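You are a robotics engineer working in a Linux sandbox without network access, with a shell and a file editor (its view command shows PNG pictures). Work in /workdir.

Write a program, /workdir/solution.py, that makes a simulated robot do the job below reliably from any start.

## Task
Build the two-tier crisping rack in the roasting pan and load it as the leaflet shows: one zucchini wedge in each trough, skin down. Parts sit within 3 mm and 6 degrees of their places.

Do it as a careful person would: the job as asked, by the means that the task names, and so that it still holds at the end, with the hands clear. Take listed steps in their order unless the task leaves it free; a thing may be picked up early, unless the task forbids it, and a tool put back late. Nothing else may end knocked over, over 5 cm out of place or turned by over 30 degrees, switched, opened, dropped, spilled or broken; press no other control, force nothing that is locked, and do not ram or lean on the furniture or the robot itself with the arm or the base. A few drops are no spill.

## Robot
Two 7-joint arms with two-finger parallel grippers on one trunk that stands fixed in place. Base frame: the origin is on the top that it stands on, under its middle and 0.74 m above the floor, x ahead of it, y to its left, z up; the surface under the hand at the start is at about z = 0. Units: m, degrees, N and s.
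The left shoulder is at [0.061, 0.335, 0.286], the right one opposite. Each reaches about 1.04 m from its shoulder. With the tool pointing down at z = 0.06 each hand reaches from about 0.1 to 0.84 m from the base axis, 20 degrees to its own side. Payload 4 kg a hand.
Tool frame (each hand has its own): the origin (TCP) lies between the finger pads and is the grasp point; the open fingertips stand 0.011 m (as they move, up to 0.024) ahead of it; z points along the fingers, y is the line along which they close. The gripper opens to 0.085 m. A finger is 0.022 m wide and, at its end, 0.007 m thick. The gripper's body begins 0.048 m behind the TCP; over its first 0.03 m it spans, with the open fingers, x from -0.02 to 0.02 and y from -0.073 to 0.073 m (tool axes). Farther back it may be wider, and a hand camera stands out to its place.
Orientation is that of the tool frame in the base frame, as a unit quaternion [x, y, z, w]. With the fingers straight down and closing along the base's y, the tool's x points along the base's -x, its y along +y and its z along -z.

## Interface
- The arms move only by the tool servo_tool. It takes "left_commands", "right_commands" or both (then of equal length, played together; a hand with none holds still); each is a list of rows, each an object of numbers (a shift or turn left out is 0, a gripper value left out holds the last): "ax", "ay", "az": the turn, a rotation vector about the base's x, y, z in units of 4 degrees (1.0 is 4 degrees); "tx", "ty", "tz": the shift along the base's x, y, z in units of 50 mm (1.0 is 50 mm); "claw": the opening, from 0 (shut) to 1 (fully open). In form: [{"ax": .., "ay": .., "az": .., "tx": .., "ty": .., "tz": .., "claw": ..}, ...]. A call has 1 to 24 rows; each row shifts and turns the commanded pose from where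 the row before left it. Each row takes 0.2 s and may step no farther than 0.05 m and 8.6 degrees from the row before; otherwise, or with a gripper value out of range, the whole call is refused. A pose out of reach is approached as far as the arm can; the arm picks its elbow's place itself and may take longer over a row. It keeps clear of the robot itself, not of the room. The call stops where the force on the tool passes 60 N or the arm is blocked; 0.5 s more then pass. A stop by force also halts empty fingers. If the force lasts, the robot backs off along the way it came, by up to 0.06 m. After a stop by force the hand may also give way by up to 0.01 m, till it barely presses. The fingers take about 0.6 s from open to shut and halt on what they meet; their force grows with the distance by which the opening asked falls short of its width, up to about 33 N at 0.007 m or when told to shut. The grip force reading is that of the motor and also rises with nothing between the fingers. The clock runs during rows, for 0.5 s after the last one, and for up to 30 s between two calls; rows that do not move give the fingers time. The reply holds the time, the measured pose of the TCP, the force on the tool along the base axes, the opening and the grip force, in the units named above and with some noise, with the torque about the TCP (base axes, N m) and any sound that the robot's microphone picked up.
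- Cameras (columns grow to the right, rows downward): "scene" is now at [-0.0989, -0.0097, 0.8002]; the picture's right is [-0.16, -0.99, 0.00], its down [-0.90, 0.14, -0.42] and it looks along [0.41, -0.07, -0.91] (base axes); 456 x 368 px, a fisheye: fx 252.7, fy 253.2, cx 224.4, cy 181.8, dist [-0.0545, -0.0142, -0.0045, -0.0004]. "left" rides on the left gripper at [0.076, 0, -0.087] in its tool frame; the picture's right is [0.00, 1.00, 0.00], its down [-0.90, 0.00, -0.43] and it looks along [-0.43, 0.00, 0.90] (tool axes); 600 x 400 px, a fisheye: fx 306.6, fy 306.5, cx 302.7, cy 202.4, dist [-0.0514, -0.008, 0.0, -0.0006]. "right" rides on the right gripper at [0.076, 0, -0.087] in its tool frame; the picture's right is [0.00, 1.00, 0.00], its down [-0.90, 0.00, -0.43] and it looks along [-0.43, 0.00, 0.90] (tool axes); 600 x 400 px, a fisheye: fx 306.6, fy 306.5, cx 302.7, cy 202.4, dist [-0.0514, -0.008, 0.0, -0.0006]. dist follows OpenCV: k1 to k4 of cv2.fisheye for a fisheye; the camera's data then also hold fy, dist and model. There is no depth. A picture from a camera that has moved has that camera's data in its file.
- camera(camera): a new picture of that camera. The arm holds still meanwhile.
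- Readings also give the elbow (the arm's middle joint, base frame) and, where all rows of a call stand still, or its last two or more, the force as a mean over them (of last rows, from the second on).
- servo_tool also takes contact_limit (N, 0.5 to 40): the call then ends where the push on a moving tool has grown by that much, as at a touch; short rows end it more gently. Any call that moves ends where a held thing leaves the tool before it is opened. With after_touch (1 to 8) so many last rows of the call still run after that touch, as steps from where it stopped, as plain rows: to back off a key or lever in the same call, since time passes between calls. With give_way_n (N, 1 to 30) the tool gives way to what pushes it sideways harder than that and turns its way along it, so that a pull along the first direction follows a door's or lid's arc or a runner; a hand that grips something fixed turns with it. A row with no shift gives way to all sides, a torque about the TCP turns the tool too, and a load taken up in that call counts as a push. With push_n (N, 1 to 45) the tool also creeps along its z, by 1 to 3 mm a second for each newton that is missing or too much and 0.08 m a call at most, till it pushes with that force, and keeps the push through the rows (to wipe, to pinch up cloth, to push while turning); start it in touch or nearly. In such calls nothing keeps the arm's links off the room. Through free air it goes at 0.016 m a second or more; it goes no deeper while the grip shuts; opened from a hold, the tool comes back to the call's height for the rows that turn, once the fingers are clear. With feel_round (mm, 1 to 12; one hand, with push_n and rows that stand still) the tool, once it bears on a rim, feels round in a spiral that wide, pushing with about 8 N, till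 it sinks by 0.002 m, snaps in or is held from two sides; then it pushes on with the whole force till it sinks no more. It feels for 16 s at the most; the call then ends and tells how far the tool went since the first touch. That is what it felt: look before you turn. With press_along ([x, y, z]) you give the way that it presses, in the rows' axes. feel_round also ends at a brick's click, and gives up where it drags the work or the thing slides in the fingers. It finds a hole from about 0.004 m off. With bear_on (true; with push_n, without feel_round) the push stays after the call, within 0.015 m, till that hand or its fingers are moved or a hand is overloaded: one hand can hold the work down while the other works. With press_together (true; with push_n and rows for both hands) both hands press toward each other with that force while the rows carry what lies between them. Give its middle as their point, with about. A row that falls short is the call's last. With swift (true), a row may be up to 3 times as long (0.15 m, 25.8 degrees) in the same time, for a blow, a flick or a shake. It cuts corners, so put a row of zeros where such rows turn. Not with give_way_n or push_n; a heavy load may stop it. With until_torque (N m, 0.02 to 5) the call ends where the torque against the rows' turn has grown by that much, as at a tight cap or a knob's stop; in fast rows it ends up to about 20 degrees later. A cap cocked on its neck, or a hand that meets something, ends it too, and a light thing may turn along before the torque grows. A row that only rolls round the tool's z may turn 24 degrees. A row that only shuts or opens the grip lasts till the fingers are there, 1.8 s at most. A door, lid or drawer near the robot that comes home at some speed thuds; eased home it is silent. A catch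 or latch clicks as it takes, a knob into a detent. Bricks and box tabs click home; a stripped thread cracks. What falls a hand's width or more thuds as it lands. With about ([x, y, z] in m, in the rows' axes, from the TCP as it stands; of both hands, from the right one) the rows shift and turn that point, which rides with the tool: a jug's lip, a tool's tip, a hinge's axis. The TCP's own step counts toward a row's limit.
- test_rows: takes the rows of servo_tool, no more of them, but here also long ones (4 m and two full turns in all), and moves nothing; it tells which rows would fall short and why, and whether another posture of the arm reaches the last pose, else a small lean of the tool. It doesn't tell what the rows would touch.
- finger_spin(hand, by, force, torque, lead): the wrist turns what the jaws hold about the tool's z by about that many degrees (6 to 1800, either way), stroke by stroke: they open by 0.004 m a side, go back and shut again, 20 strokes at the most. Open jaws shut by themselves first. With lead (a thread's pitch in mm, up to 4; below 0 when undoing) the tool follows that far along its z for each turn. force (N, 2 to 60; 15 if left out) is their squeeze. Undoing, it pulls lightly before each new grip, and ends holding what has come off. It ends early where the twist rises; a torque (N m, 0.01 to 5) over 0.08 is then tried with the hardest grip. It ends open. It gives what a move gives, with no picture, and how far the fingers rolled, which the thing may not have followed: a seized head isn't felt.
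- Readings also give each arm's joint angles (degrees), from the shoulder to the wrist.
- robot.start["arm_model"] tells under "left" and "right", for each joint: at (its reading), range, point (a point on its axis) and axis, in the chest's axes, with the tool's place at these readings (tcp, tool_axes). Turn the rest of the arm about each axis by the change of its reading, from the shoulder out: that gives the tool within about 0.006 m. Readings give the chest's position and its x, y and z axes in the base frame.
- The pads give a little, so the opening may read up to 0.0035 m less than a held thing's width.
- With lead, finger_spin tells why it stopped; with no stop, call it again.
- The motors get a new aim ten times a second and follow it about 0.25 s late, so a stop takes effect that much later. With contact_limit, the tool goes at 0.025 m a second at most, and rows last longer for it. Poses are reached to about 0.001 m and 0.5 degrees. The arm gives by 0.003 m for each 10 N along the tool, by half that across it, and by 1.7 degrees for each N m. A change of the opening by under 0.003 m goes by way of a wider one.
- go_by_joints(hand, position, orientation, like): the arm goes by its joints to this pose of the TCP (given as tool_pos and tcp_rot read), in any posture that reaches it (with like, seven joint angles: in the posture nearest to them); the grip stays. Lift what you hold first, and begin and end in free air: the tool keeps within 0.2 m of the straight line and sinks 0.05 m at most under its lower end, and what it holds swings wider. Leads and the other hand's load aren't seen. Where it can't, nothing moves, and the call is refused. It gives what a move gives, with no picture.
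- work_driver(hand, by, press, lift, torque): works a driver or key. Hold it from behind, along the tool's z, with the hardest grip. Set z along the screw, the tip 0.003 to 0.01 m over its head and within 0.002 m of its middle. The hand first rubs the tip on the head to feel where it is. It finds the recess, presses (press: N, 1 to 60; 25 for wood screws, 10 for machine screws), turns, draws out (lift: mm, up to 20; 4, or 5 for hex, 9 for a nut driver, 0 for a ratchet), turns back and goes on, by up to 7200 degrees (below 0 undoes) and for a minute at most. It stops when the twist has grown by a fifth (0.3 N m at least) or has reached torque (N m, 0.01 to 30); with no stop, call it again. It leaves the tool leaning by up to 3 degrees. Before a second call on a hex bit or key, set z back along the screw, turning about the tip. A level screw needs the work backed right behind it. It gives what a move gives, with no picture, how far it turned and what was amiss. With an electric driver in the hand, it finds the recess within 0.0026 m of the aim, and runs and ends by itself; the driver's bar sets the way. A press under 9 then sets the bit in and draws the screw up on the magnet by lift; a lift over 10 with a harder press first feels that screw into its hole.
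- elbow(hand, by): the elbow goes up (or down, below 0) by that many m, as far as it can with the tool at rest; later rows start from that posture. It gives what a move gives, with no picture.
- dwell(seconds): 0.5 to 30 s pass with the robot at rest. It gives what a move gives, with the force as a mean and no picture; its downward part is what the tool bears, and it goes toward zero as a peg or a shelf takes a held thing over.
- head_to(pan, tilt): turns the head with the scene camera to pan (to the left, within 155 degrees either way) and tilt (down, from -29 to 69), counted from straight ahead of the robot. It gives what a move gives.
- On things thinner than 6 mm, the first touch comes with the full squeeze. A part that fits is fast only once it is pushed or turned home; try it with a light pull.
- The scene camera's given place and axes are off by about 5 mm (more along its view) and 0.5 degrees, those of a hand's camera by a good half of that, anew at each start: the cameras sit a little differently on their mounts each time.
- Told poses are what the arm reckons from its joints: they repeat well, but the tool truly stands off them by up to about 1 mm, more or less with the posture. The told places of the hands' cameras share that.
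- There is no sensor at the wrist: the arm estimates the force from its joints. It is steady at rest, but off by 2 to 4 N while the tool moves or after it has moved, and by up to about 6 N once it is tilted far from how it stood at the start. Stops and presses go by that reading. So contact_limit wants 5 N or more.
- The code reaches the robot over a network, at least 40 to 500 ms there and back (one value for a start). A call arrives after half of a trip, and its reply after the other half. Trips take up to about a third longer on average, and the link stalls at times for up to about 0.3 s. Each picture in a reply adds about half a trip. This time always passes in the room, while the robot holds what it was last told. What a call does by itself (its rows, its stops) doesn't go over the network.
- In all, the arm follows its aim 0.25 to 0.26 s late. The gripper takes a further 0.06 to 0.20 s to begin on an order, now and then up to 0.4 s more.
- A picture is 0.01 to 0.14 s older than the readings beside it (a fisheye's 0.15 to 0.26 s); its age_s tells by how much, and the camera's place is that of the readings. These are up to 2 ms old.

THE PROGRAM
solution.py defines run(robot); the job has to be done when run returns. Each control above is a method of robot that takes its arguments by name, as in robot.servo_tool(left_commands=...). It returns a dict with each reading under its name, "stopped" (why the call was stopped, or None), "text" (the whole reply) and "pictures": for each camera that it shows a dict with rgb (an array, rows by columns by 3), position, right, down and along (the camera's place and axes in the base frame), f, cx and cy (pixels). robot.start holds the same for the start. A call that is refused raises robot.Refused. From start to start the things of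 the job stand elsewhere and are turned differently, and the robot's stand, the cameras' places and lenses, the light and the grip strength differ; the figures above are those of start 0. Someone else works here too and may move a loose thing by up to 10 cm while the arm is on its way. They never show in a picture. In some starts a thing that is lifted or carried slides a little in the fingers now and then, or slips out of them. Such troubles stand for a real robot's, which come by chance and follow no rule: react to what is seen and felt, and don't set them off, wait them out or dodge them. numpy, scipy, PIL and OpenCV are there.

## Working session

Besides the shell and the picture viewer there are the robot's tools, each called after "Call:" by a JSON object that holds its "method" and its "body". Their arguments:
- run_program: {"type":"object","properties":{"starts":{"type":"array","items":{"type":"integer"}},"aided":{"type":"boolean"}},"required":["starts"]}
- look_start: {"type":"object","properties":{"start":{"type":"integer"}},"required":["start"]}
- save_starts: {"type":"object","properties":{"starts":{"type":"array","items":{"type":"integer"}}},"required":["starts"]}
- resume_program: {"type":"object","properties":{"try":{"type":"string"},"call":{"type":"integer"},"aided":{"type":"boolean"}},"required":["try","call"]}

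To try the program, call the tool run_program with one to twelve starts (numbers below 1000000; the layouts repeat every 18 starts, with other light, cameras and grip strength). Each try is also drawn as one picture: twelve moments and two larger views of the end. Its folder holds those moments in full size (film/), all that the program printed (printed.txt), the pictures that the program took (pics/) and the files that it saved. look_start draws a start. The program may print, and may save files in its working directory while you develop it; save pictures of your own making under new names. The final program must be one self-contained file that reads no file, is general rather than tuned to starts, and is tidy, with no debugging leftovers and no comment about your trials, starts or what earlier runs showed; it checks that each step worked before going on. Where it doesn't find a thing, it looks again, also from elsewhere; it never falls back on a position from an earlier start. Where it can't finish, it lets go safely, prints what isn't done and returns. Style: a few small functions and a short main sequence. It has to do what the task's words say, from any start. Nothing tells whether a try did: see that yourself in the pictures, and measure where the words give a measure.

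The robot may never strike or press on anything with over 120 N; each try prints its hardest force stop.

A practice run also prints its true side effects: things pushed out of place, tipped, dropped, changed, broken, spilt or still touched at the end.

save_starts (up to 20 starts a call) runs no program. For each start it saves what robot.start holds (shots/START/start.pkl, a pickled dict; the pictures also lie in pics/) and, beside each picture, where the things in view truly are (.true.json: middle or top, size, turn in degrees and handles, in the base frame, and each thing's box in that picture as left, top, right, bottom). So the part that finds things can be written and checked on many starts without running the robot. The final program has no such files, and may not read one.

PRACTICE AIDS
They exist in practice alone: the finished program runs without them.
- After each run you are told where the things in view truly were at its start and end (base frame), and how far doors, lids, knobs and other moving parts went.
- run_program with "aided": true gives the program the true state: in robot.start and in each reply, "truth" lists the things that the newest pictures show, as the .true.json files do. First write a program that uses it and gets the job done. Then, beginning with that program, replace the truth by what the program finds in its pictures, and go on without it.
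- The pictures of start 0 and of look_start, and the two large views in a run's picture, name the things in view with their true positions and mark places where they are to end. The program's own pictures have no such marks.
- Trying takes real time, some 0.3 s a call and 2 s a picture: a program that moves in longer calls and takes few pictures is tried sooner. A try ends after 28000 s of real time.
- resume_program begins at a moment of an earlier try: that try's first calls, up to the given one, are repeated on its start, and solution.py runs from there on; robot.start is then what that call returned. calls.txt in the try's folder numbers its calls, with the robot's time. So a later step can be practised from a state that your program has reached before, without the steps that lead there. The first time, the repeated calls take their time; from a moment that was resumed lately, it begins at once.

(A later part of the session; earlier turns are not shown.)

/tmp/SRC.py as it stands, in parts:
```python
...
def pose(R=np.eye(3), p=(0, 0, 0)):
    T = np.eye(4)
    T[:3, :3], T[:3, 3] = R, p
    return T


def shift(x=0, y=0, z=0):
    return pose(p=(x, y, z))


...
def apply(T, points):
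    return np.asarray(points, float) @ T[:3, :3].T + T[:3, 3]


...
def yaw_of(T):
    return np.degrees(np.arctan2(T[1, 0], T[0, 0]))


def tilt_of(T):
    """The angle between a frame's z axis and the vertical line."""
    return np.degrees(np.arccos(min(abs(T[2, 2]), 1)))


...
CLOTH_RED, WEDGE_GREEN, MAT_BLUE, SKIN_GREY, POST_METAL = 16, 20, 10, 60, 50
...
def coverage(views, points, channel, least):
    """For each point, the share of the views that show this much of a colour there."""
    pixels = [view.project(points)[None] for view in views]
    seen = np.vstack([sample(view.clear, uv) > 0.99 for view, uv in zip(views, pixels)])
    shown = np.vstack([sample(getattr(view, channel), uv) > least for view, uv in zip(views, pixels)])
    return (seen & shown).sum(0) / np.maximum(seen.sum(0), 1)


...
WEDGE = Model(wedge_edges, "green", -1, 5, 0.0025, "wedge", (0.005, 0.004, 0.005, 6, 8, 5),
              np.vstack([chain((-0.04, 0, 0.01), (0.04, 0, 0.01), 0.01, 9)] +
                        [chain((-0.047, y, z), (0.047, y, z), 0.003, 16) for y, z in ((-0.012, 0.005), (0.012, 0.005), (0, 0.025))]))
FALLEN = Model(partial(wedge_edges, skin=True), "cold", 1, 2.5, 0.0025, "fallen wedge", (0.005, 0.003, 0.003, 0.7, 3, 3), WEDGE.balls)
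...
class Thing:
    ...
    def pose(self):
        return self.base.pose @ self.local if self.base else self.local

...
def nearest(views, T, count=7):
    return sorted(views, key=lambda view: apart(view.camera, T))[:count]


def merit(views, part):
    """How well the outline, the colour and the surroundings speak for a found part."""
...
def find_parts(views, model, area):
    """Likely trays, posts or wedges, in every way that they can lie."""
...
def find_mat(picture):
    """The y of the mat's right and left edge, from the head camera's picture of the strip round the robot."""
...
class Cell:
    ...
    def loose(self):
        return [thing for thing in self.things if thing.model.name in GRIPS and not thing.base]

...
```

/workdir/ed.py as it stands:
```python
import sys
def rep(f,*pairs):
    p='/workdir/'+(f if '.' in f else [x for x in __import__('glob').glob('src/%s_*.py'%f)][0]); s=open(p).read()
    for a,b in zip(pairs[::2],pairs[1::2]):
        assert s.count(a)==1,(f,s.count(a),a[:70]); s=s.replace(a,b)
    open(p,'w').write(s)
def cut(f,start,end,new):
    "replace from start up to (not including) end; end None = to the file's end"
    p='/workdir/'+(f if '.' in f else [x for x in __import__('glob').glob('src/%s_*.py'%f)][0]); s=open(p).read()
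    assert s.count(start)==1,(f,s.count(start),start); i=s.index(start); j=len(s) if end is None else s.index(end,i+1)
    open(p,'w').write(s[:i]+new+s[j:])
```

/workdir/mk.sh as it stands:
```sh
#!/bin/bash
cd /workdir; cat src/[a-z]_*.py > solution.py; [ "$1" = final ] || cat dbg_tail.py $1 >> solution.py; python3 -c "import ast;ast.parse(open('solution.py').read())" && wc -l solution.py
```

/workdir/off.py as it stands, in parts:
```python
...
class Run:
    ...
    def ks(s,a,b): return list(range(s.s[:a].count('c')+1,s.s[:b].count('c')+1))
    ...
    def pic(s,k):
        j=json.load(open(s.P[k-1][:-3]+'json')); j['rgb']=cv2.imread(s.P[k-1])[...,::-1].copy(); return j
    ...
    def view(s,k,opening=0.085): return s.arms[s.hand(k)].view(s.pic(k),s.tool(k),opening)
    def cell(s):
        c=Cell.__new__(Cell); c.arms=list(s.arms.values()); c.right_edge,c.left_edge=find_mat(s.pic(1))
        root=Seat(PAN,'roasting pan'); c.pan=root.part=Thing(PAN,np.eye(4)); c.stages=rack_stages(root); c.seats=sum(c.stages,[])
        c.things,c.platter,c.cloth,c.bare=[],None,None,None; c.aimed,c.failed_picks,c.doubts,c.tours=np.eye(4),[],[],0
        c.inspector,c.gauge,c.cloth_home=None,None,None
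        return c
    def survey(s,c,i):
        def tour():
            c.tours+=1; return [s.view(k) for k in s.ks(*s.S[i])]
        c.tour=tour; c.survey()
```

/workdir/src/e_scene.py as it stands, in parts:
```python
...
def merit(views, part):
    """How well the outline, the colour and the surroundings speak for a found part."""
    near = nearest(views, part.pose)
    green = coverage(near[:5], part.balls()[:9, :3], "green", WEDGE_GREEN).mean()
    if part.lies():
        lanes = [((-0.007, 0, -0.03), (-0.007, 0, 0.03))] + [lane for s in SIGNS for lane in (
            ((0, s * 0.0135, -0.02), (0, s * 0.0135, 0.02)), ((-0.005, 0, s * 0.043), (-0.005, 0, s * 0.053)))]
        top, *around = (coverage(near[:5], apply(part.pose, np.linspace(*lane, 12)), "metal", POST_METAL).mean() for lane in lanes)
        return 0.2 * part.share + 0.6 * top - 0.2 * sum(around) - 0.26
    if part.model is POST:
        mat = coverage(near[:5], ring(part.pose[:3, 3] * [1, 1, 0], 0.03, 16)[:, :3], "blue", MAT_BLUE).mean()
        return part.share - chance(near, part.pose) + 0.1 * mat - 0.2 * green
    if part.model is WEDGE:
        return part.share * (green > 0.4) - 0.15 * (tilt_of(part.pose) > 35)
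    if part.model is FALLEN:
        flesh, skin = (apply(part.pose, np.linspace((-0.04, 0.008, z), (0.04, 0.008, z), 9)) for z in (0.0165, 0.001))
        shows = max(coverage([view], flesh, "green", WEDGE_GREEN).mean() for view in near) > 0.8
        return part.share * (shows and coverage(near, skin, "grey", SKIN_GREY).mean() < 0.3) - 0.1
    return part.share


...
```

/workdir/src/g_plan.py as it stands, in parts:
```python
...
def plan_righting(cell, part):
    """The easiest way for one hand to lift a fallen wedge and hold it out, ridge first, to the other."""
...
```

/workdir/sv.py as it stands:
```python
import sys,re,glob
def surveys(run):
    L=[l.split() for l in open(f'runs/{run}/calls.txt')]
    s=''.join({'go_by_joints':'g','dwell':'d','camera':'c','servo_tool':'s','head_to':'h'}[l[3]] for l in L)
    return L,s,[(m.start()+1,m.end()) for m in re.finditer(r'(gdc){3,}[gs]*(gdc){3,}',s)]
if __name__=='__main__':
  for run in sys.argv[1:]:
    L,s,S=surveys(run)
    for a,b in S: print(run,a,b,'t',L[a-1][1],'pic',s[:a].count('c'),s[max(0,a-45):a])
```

```bash
cd /workdir && cat > t113.py <<'E'
from off import *
r=Run('064_start122')
for i in (4,6,7,8):
    views=[r.view(k) for k in r.ks(*r.S[i])]
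    found=find_parts(nearest(views,shift(0.43,0.62),10),WEDGE,[(0.33,0.52),(0.53,0.72)])
    for p in sorted((p for p in found if p.model is FALLEN),key=lambda p:-p.share)[:3]:
        near=nearest(views,p.pose); lane=lambda y,z: apply(p.pose,np.linspace((-0.04,y,z),(0.04,y,z),9))
        print(i,round(p.share,2),p.pose[:3,3].round(3),round(yaw_of(p.pose)),'shows %.2f'%max(coverage([v],lane(0.008,0.0165),'green',WEDGE_GREEN).mean() for v in near),'skin',[round(float(coverage(near,lane(y,0.001),'grey',SKIN_GREY).mean()),2) for y in (-0.008,0,0.008)],flush=True)
E
cat > t112.py <<'E'
from off import *
for run in ('059_start116','060_start125','064_start118'):
    r=Run(run); views=[r.view(k) for k in r.ks(*r.S[0])]; e=find_mat(r.pic(1))
    found=sorted(((merit(views,p),p) for p in find_parts(views,WEDGE,[(0.03,e[0]+0.02),(0.6,e[1]-0.02)])),key=lambda o:-o[0])
    dark=lambda p: max(1-coverage(nearest(views,p.pose,5),apply(p.pose,np.linspace((-0.04,y,0.012),(0.04,y,0.012),9)),'grey',SKIN_GREY).mean() for y in (-0.008,0.008))
    print(run,' '.join('%.2f/%.2f'%(m,dark(p)) for m,p in found if m>0.4 and p.model is WEDGE),flush=True)
    lane=lambda p,y,z: apply(p.pose,np.linspace((-0.04,y,z),(0.04,y,z),9))
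    print('  fallen',sorted(((round(float(coverage(nearest(views,p.pose),lane(p,0.008,0.001),'grey',SKIN_GREY).mean()),2),round(p.share,2),round(float(max(coverage([v],lane(p,0.008,0.0165),'green',WEDGE_GREEN).mean() for v in nearest(views,p.pose))),1)) for m,p in found if p.model is FALLEN and p.share>0.38))[:6])
E
(timeout 80 python3 t112.py > t112.out 2>&1 & timeout 80 python3 t113.py > t113.out 2>&1; wait); cat t112.out t113.out
```

```text
059_start116 0.92/0.00 0.92/0.00 0.91/0.00 0.90/0.00 0.90/0.00 0.90/0.00 0.89/0.00 0.89/0.00 0.89/0.00 0.89/0.00 0.88/0.00 0.88/0.00 0.88/0.00 0.87/0.00 0.87/0.00 0.87/0.00 0.87/0.00 0.85/0.00 0.85/0.00 0.79/0.00 0.79/0.00 0.68/0.00 0.54/0.00 0.53/0.00 0.52/0.00 0.52/0.00
  fallen [(0.72, 0.42, 0.0), (0.8, 0.44, 0.0), (0.81, 0.4, 0.0), (0.82, 0.45, 0.0), (0.84, 0.49, 0.0), (0.85, 0.45, 0.0)]
060_start125 0.97/0.00 0.97/0.00 0.97/0.00 0.93/0.00 0.93/0.00 0.93/0.00 0.93/0.00 0.92/0.00 0.91/0.00 0.91/0.00 0.91/0.00 0.87/0.00 0.87/0.00 0.86/0.00 0.86/0.00 0.85/0.00 0.82/0.00 0.80/0.00 0.78/0.00 0.78/0.00 0.73/0.00 0.71/0.00 0.70/0.00 0.65/0.04 0.56/0.00 0.50/0.00
  fallen [(0.67, 0.41, 0.0), (0.78, 0.4, 0.0), (0.78, 0.42, 0.0), (0.78, 0.42, 0.0), (0.78, 0.45, 0.0), (0.85, 0.4, 0.0)]
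064_start118 0.97/0.00 0.97/0.00 0.92/0.00 0.92/0.00 0.91/0.00 0.90/0.00 0.90/0.00 0.90/0.00 0.90/0.00 0.90/0.00 0.89/0.00 0.89/0.00 0.89/0.00 0.89/0.00 0.89/0.00 0.86/0.00 0.86/0.00 0.85/0.00 0.85/0.00 0.80/0.20 0.79/0.20 0.66/0.00 0.64/0.00 0.43/0.03 0.41/0.00 0.40/0.03
  fallen [(0.75, 0.48, 0.0), (0.78, 0.46, 0.0), (0.78, 0.46, 0.0), (0.78, 0.5, 0.0), (0.78, 0.5, 0.0), (0.78, 0.52, 0.0)]
4 0.76 [0.418 0.634 0.023] 81 shows 1.00 skin [0.67, 0.24, 0.11]
4 0.75 [0.418 0.634 0.023] 81 shows 1.00 skin [0.67, 0.24, 0.11]
4 0.74 [0.418 0.634 0.023] 81 shows 1.00 skin [0.67, 0.24, 0.11]
6 0.63 [0.363 0.687 0.019] -107 shows 0.00 skin [0.79, 0.65, 0.51]
6 0.63 [0.363 0.687 0.019] -107 shows 0.00 skin [0.79, 0.67, 0.49]
6 0.58 [0.344 0.692 0.021] 73 shows 0.00 skin [0.37, 0.43, 0.48]
7 0.7 [0.363 0.687 0.019] -107 shows 0.00 skin [0.86, 0.71, 0.68]
7 0.69 [0.363 0.687 0.019] -107 shows 0.00 skin [0.86, 0.7, 0.68]
7 0.63 [0.344 0.692 0.021] 73 shows 0.00 skin [0.43, 0.51, 0.63]
8 0.67 [0.363 0.686 0.02 ] -107 shows 0.00 skin [0.76, 0.61, 0.6]
8 0.67 [0.344 0.692 0.021] 74 shows 0.00 skin [0.38, 0.45, 0.51]
8 0.66 [0.363 0.687 0.019] -107 shows 0.00 skin [0.76, 0.65, 0.6]
```

```bash
cd /workdir && cat > e24.py <<'E'
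from ed import *
rep('e','''        return part.share * (green > 0.4) - 0.15 * (tilt_of(part.pose) > 35)''',
'''        flesh = min(coverage(near[:5], apply(part.pose, np.linspace((-0.04, y, 0.012), (0.04, y, 0.012), 9)), "grey", SKIN_GREY).mean()
                    for y in (-0.008, 0.008))
        return part.share * (green > 0.4) - 0.15 * (tilt_of(part.pose) > 35) - 0.3 * (flesh < 0.5)''',
'''"grey", SKIN_GREY).mean() < 0.3) - 0.1''','''"grey", SKIN_GREY).mean() < 0.55) - 0.1''')
E
python3 e24.py && ./mk.sh final && cat > t113.py <<'E'
from off import *
run=sys.argv[1]; r=Run(run)
for i in map(int,sys.argv[2:]):
    c=r.cell(); r.survey(c,i)
    print(run,i,[(p.model.name[:2],round(float(p.share),2)) for p in c.loose()],[(p.pose[:3,3].round(3),round(plan_righting(c,p).cost,1)) for p in c.loose() if p.model is FALLEN],flush=True)
E
(timeout 80 python3 t113.py 064_start122 7 8 > t112.out 2>&1 & timeout 80 python3 t113.py 064_start118 0 3 > t113.out 2>&1; wait); cat t112.out t113.out
```

```text
1797 solution.py
064_start122 7 [('tr', 0.66), ('we', 0.86), ('we', 0.83), ('we', 0.73), ('fa', 0.45), ('po', 0.2)] [(array([0.423, 0.624, 0.025]), np.float64(0.5))]
064_start122 8 [('tr', 0.68), ('we', 0.86), ('we', 0.8), ('we', 0.74), ('po', 0.21)] []
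064_start118 0 [('tr', 0.82), ('tr', 0.76), ('we', 0.97), ('we', 0.92), ('we', 0.9), ('we', 0.9), ('we', 0.9), ('we', 0.89), ('we', 0.86), ('we', 0.8), ('po', 0.69), ('po', 0.65), ('po', 0.55), ('po', 0.5)] []
064_start118 3 [('tr', 0.78), ('we', 0.95), ('we', 0.93), ('we', 0.85), ('we', 0.76), ('po', 0.69), ('po', 0.65), ('po', 0.58), ('po', 0.53)] []
```

```bash
cd /workdir && rm -rf src_v10 && cp -r src src_v10 && cp solution.py final_v10.py && diff final_v9.py final_v10.py | grep -c '^[<>]'; python3 -c "import solution"
```

```text
24
```

Call:
{"method": "run_program", "body": {"starts": [136,140]}}

```text
start 136: the program ran to its end; ended at 2022 s after 1149 calls; force stops 0; side effects: none; picture: runs/065_start136/film.png
truly, at the start (base frame, m): roasting pan middle [0.302, 0.285, 0.012], turned -90.0 degrees; trough tray middle [0.28, -0.05, 0.036], turned -90.0 degrees; zucchini wedge middle [0.185, 0.706, 0.025], turned -129.0 degrees; zucchini wedge middle [0.155, 0.585, 0.015], turned 159.0 degrees; zucchini wedge middle [0.257, 0.601, 0.028], turned 86.0 degrees; zucchini wedge middle [0.29, 0.514, 0.028], turned 71.0 degrees; trough tray middle [0.418, -0.05, 0.036], turned -90.0 degrees; zucchini wedge middle [0.419, 0.743, 0.015], turned -29.0 degrees; zucchini wedge middle [0.383, 0.599, 0.028], turned -94.0 degrees; zucchini wedge middle [0.446, 0.285, 0.015], turned 69.0 degrees; zucchini wedge middle [0.292, 0.751, 0.024], turned 178.0 degrees; rack post middle [0.095, -0.115, 0.037], turned -35.0 degrees; rack post middle [0.168, 0.132, 0.037], turned -171.0 degrees; rack post middle [0.103, -0.178, 0.037], turned -1.0 degrees; rack post middle [0.138, -0.176, 0.037], turned -155.0 degrees; rack board middle [0.33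, -0.05, 0.013], turned -90.0 degrees
truly, at the end (base frame, m): roasting pan middle [0.302, 0.285, 0.012], turned -90.0 degrees; trough tray middle [0.302, 0.285, 0.09], turned -91.0 degrees; zucchini wedge middle [0.302, 0.373, 0.088], turned -91.0 degrees; zucchini wedge middle [0.302, 0.25, 0.088], turned 89.0 degrees; trough tray middle [0.302, 0.285, 0.028], turned -91.0 degrees; zucchini wedge middle [0.301, 0.198, 0.088], turned -90.0 degrees; zucchini wedge middle [0.303, 0.196, 0.026], turned -90.0 degrees; zucchini wedge middle [0.302, 0.249, 0.026], turned 90.0 degrees; zucchini wedge middle [0.302, 0.32, 0.088], turned 89.0 degrees; rack post middle [0.351, 0.404, 0.043], turned 123.0 degrees; rack post middle [0.349, 0.164, 0.043], turned -172.0 degrees; rack post middle [0.256, 0.405, 0.043], turned 0.0 degrees; rack post middle [0.253, 0.166, 0.043], turned -31.0 degrees; red napkin middle [0.297, -0.318, 0.02], its own corners [[0.263, -0.262, 0.001], [0.216, -0.331, 0.003], [0.271, -0.399, 0.016], [0.409, -0.234, 0.024]], 24% lying open; orange t-shirt middle [0.296, 0.844, 0.02], its own corners (two of the hem, then the upper outer ends) [[0.389, 0.905, 0.002], [0.317, 0.907, 0.002], [0.227, 0.96, 0.002], [0.354, 0.733, 0.008]], the middle of its top edge [0.22, 0.828, 0.001], 28% lying open; draining platter middle [0.32, 0.575, 0.008], turned -90.0 degrees
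Setback: the wedge is not where it was.
Setback: the right hand did not get there: it fell short.
Setback: the right hand did not get there: it fell short.
Setback: the right hand did not get there: it fell short.
The rack is built and loaded.

start 140: the program ran to its end; ended at 1179 s after 641 calls; force stops 0; side effects: none; picture: runs/065_start140/film.png
truly, at the start (base frame, m): roasting pan middle [0.31, 0.175, 0.012], turned -90.0 degrees; trough tray middle [0.28, -0.15, 0.036], turned -90.0 degrees; zucchini wedge middle [0.387, 0.455, 0.021], turned -5.0 degrees; zucchini wedge middle [0.271, 0.442, 0.028], turned 91.0 degrees; zucchini wedge middle [0.251, 0.615, 0.015], turned 101.0 degrees; zucchini wedge middle [0.219, 0.394, 0.028], turned -93.0 degrees; trough tray middle [0.418, -0.15, 0.036], turned -90.0 degrees; zucchini wedge middle [0.406, 0.638, 0.022], turned -12.0 degrees; zucchini wedge middle [0.162, 0.564, 0.015], turned 164.0 degrees; zucchini wedge middle [0.446, 0.124, 0.015], turned 136.0 degrees; zucchini wedge middle [0.489, 0.435, 0.023], turned -69.0 degrees; rack post middle [0.115, -0.031, 0.037], turned -145.0 degrees; rack post middle [0.136, -0.238, 0.037], turned -34.0 degrees; rack post middle [0.183, -0.077, 0.049], turned -6.0 degrees; rack post middle [0.208, 0.015, 0.037], turned -42.0 degrees; leaflet middle [0.611, 0.176, 0.133], turned -89.0 degrees
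truly, at the end (base frame, m): roasting pan middle [0.31, 0.175, 0.012], turned -90.0 degrees; trough tray middle [0.31, 0.175, 0.09], turned -90.0 degrees; zucchini wedge middle [0.309, 0.21, 0.088], turned -90.0 degrees; zucchini wedge middle [0.311, 0.139, 0.088], turned 90.0 degrees; zucchini wedge middle [0.31, 0.087, 0.088], turned -90.0 degrees; trough tray middle [0.31, 0.174, 0.028], turned -90.0 degrees; zucchini wedge middle [0.311, 0.087, 0.026], turned -89.0 degrees; zucchini wedge middle [0.31, 0.262, 0.088], turned 90.0 degrees; zucchini wedge middle [0.31, 0.139, 0.026], turned -90.0 degrees; rack post middle [0.263, 0.054, 0.043], turned -174.0 degrees; rack post middle [0.357, 0.295, 0.043], turned -4.0 degrees; rack post middle [0.359, 0.055, 0.043], turned -35.0 degrees; rack post middle [0.261, 0.295, 0.043], turned -11.0 degrees; orange t-shirt middle [0.282, 0.735, 0.03], its own corners (two of the hem, then the upper outer ends) [[0.361, 0.74, 0.001], [0.289, 0.732, 0.001], [0.233, 0.834, 0.001], [0.336, 0.659, 0.001]], the middle of its top edge [0.198, 0.759, 0.005], 20% lying open; red napkin middle [0.298, -0.418, 0.02], its own corners [[0.263, -0.362, 0.001], [0.216, -0.431, 0.003], [0.271, -0.499, 0.016], [0.41, -0.334, 0.024]], 24% lying open; rack board middle [0.33, -0.15, 0.013], turned -90.0 degrees
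The rack is built and loaded.
```

```bash
cd /workdir && cmp solution.py runs/065_start140/solution.py && echo same; cat > ends2.txt <<'E'
126 .308 -.127 -89 .309 -.127 .09 -89 .31 -.091 .088 90 .308 -.04 .088 -90 .309 -.163 .026 -89 .31 -.215 .026 91 .309 -.128 .028 -89 .31 -.162 .088 90 .311 -.214 .088 -89 .262 -.248 .043 0 .355 -.007 .043 0 .358 -.247 .043 0 .259 -.008 .043 0
127 .333 -.029 -92 .333 -.029 .09 88 .332 -.066 .088 88 .336 .058 .088 88 .33 -.117 .088 88 .333 -.029 .028 -92 .335 .006 .088 -92 .332 -.064 .026 88 .331 -.117 .026 -92 .385 .089 .043 0 .377 -.152 .043 0 .289 .093 .043 0 .281 -.147 .043 0
136 .302 .285 -90 .302 .285 .09 -91 .302 .373 .088 -91 .302 .25 .088 89 .302 .285 .028 -91 .301 .198 .088 -90 .303 .196 .026 -90 .302 .249 .026 90 .302 .32 .088 89 .351 .404 .043 0 .349 .164 .043 0 .256 .405 .043 0 .253 .166 .043 0
140 .31 .175 -90 .31 .175 .09 -90 .309 .21 .088 -90 .311 .139 .088 90 .31 .087 .088 -90 .31 .174 .028 -90 .311 .087 .026 -89 .31 .262 .088 90 .31 .139 .026 -90 .263 .054 .043 0 .357 .295 .043 0 .359 .055 .043 0 .261 .295 .043 0
E
python3 chk.py ends2.txt
```

```text
same
126 z0.026 n2 worst 1.1 mm 0 deg | z0.028 n1 worst 1.4 mm 0 deg | z0.043 n4 worst 1.4 mm 0 deg | z0.088 n4 worst 2.6 mm 1 deg | z0.090 n1 worst 1.0 mm 0 deg
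127 z0.026 n2 worst 1.5 mm 0 deg | z0.028 n1 worst 0.0 mm 0 deg | z0.043 n4 worst 1.4 mm 0 deg | z0.088 n4 worst 1.2 mm 0 deg | z0.090 n1 worst 0.0 mm 0 deg
136 z0.026 n2 worst 2.2 mm 0 deg | z0.028 n1 worst 0.0 mm 1 deg | z0.043 n4 worst 2.0 mm 0 deg | z0.088 n4 worst 1.0 mm 1 deg | z0.090 n1 worst 0.0 mm 1 deg
140 z0.026 n2 worst 1.4 mm 1 deg | z0.028 n1 worst 1.0 mm 0 deg | z0.043 n4 worst 1.4 mm 0 deg | z0.088 n4 worst 1.4 mm 0 deg | z0.090 n1 worst 0.0 mm 0 deg
```

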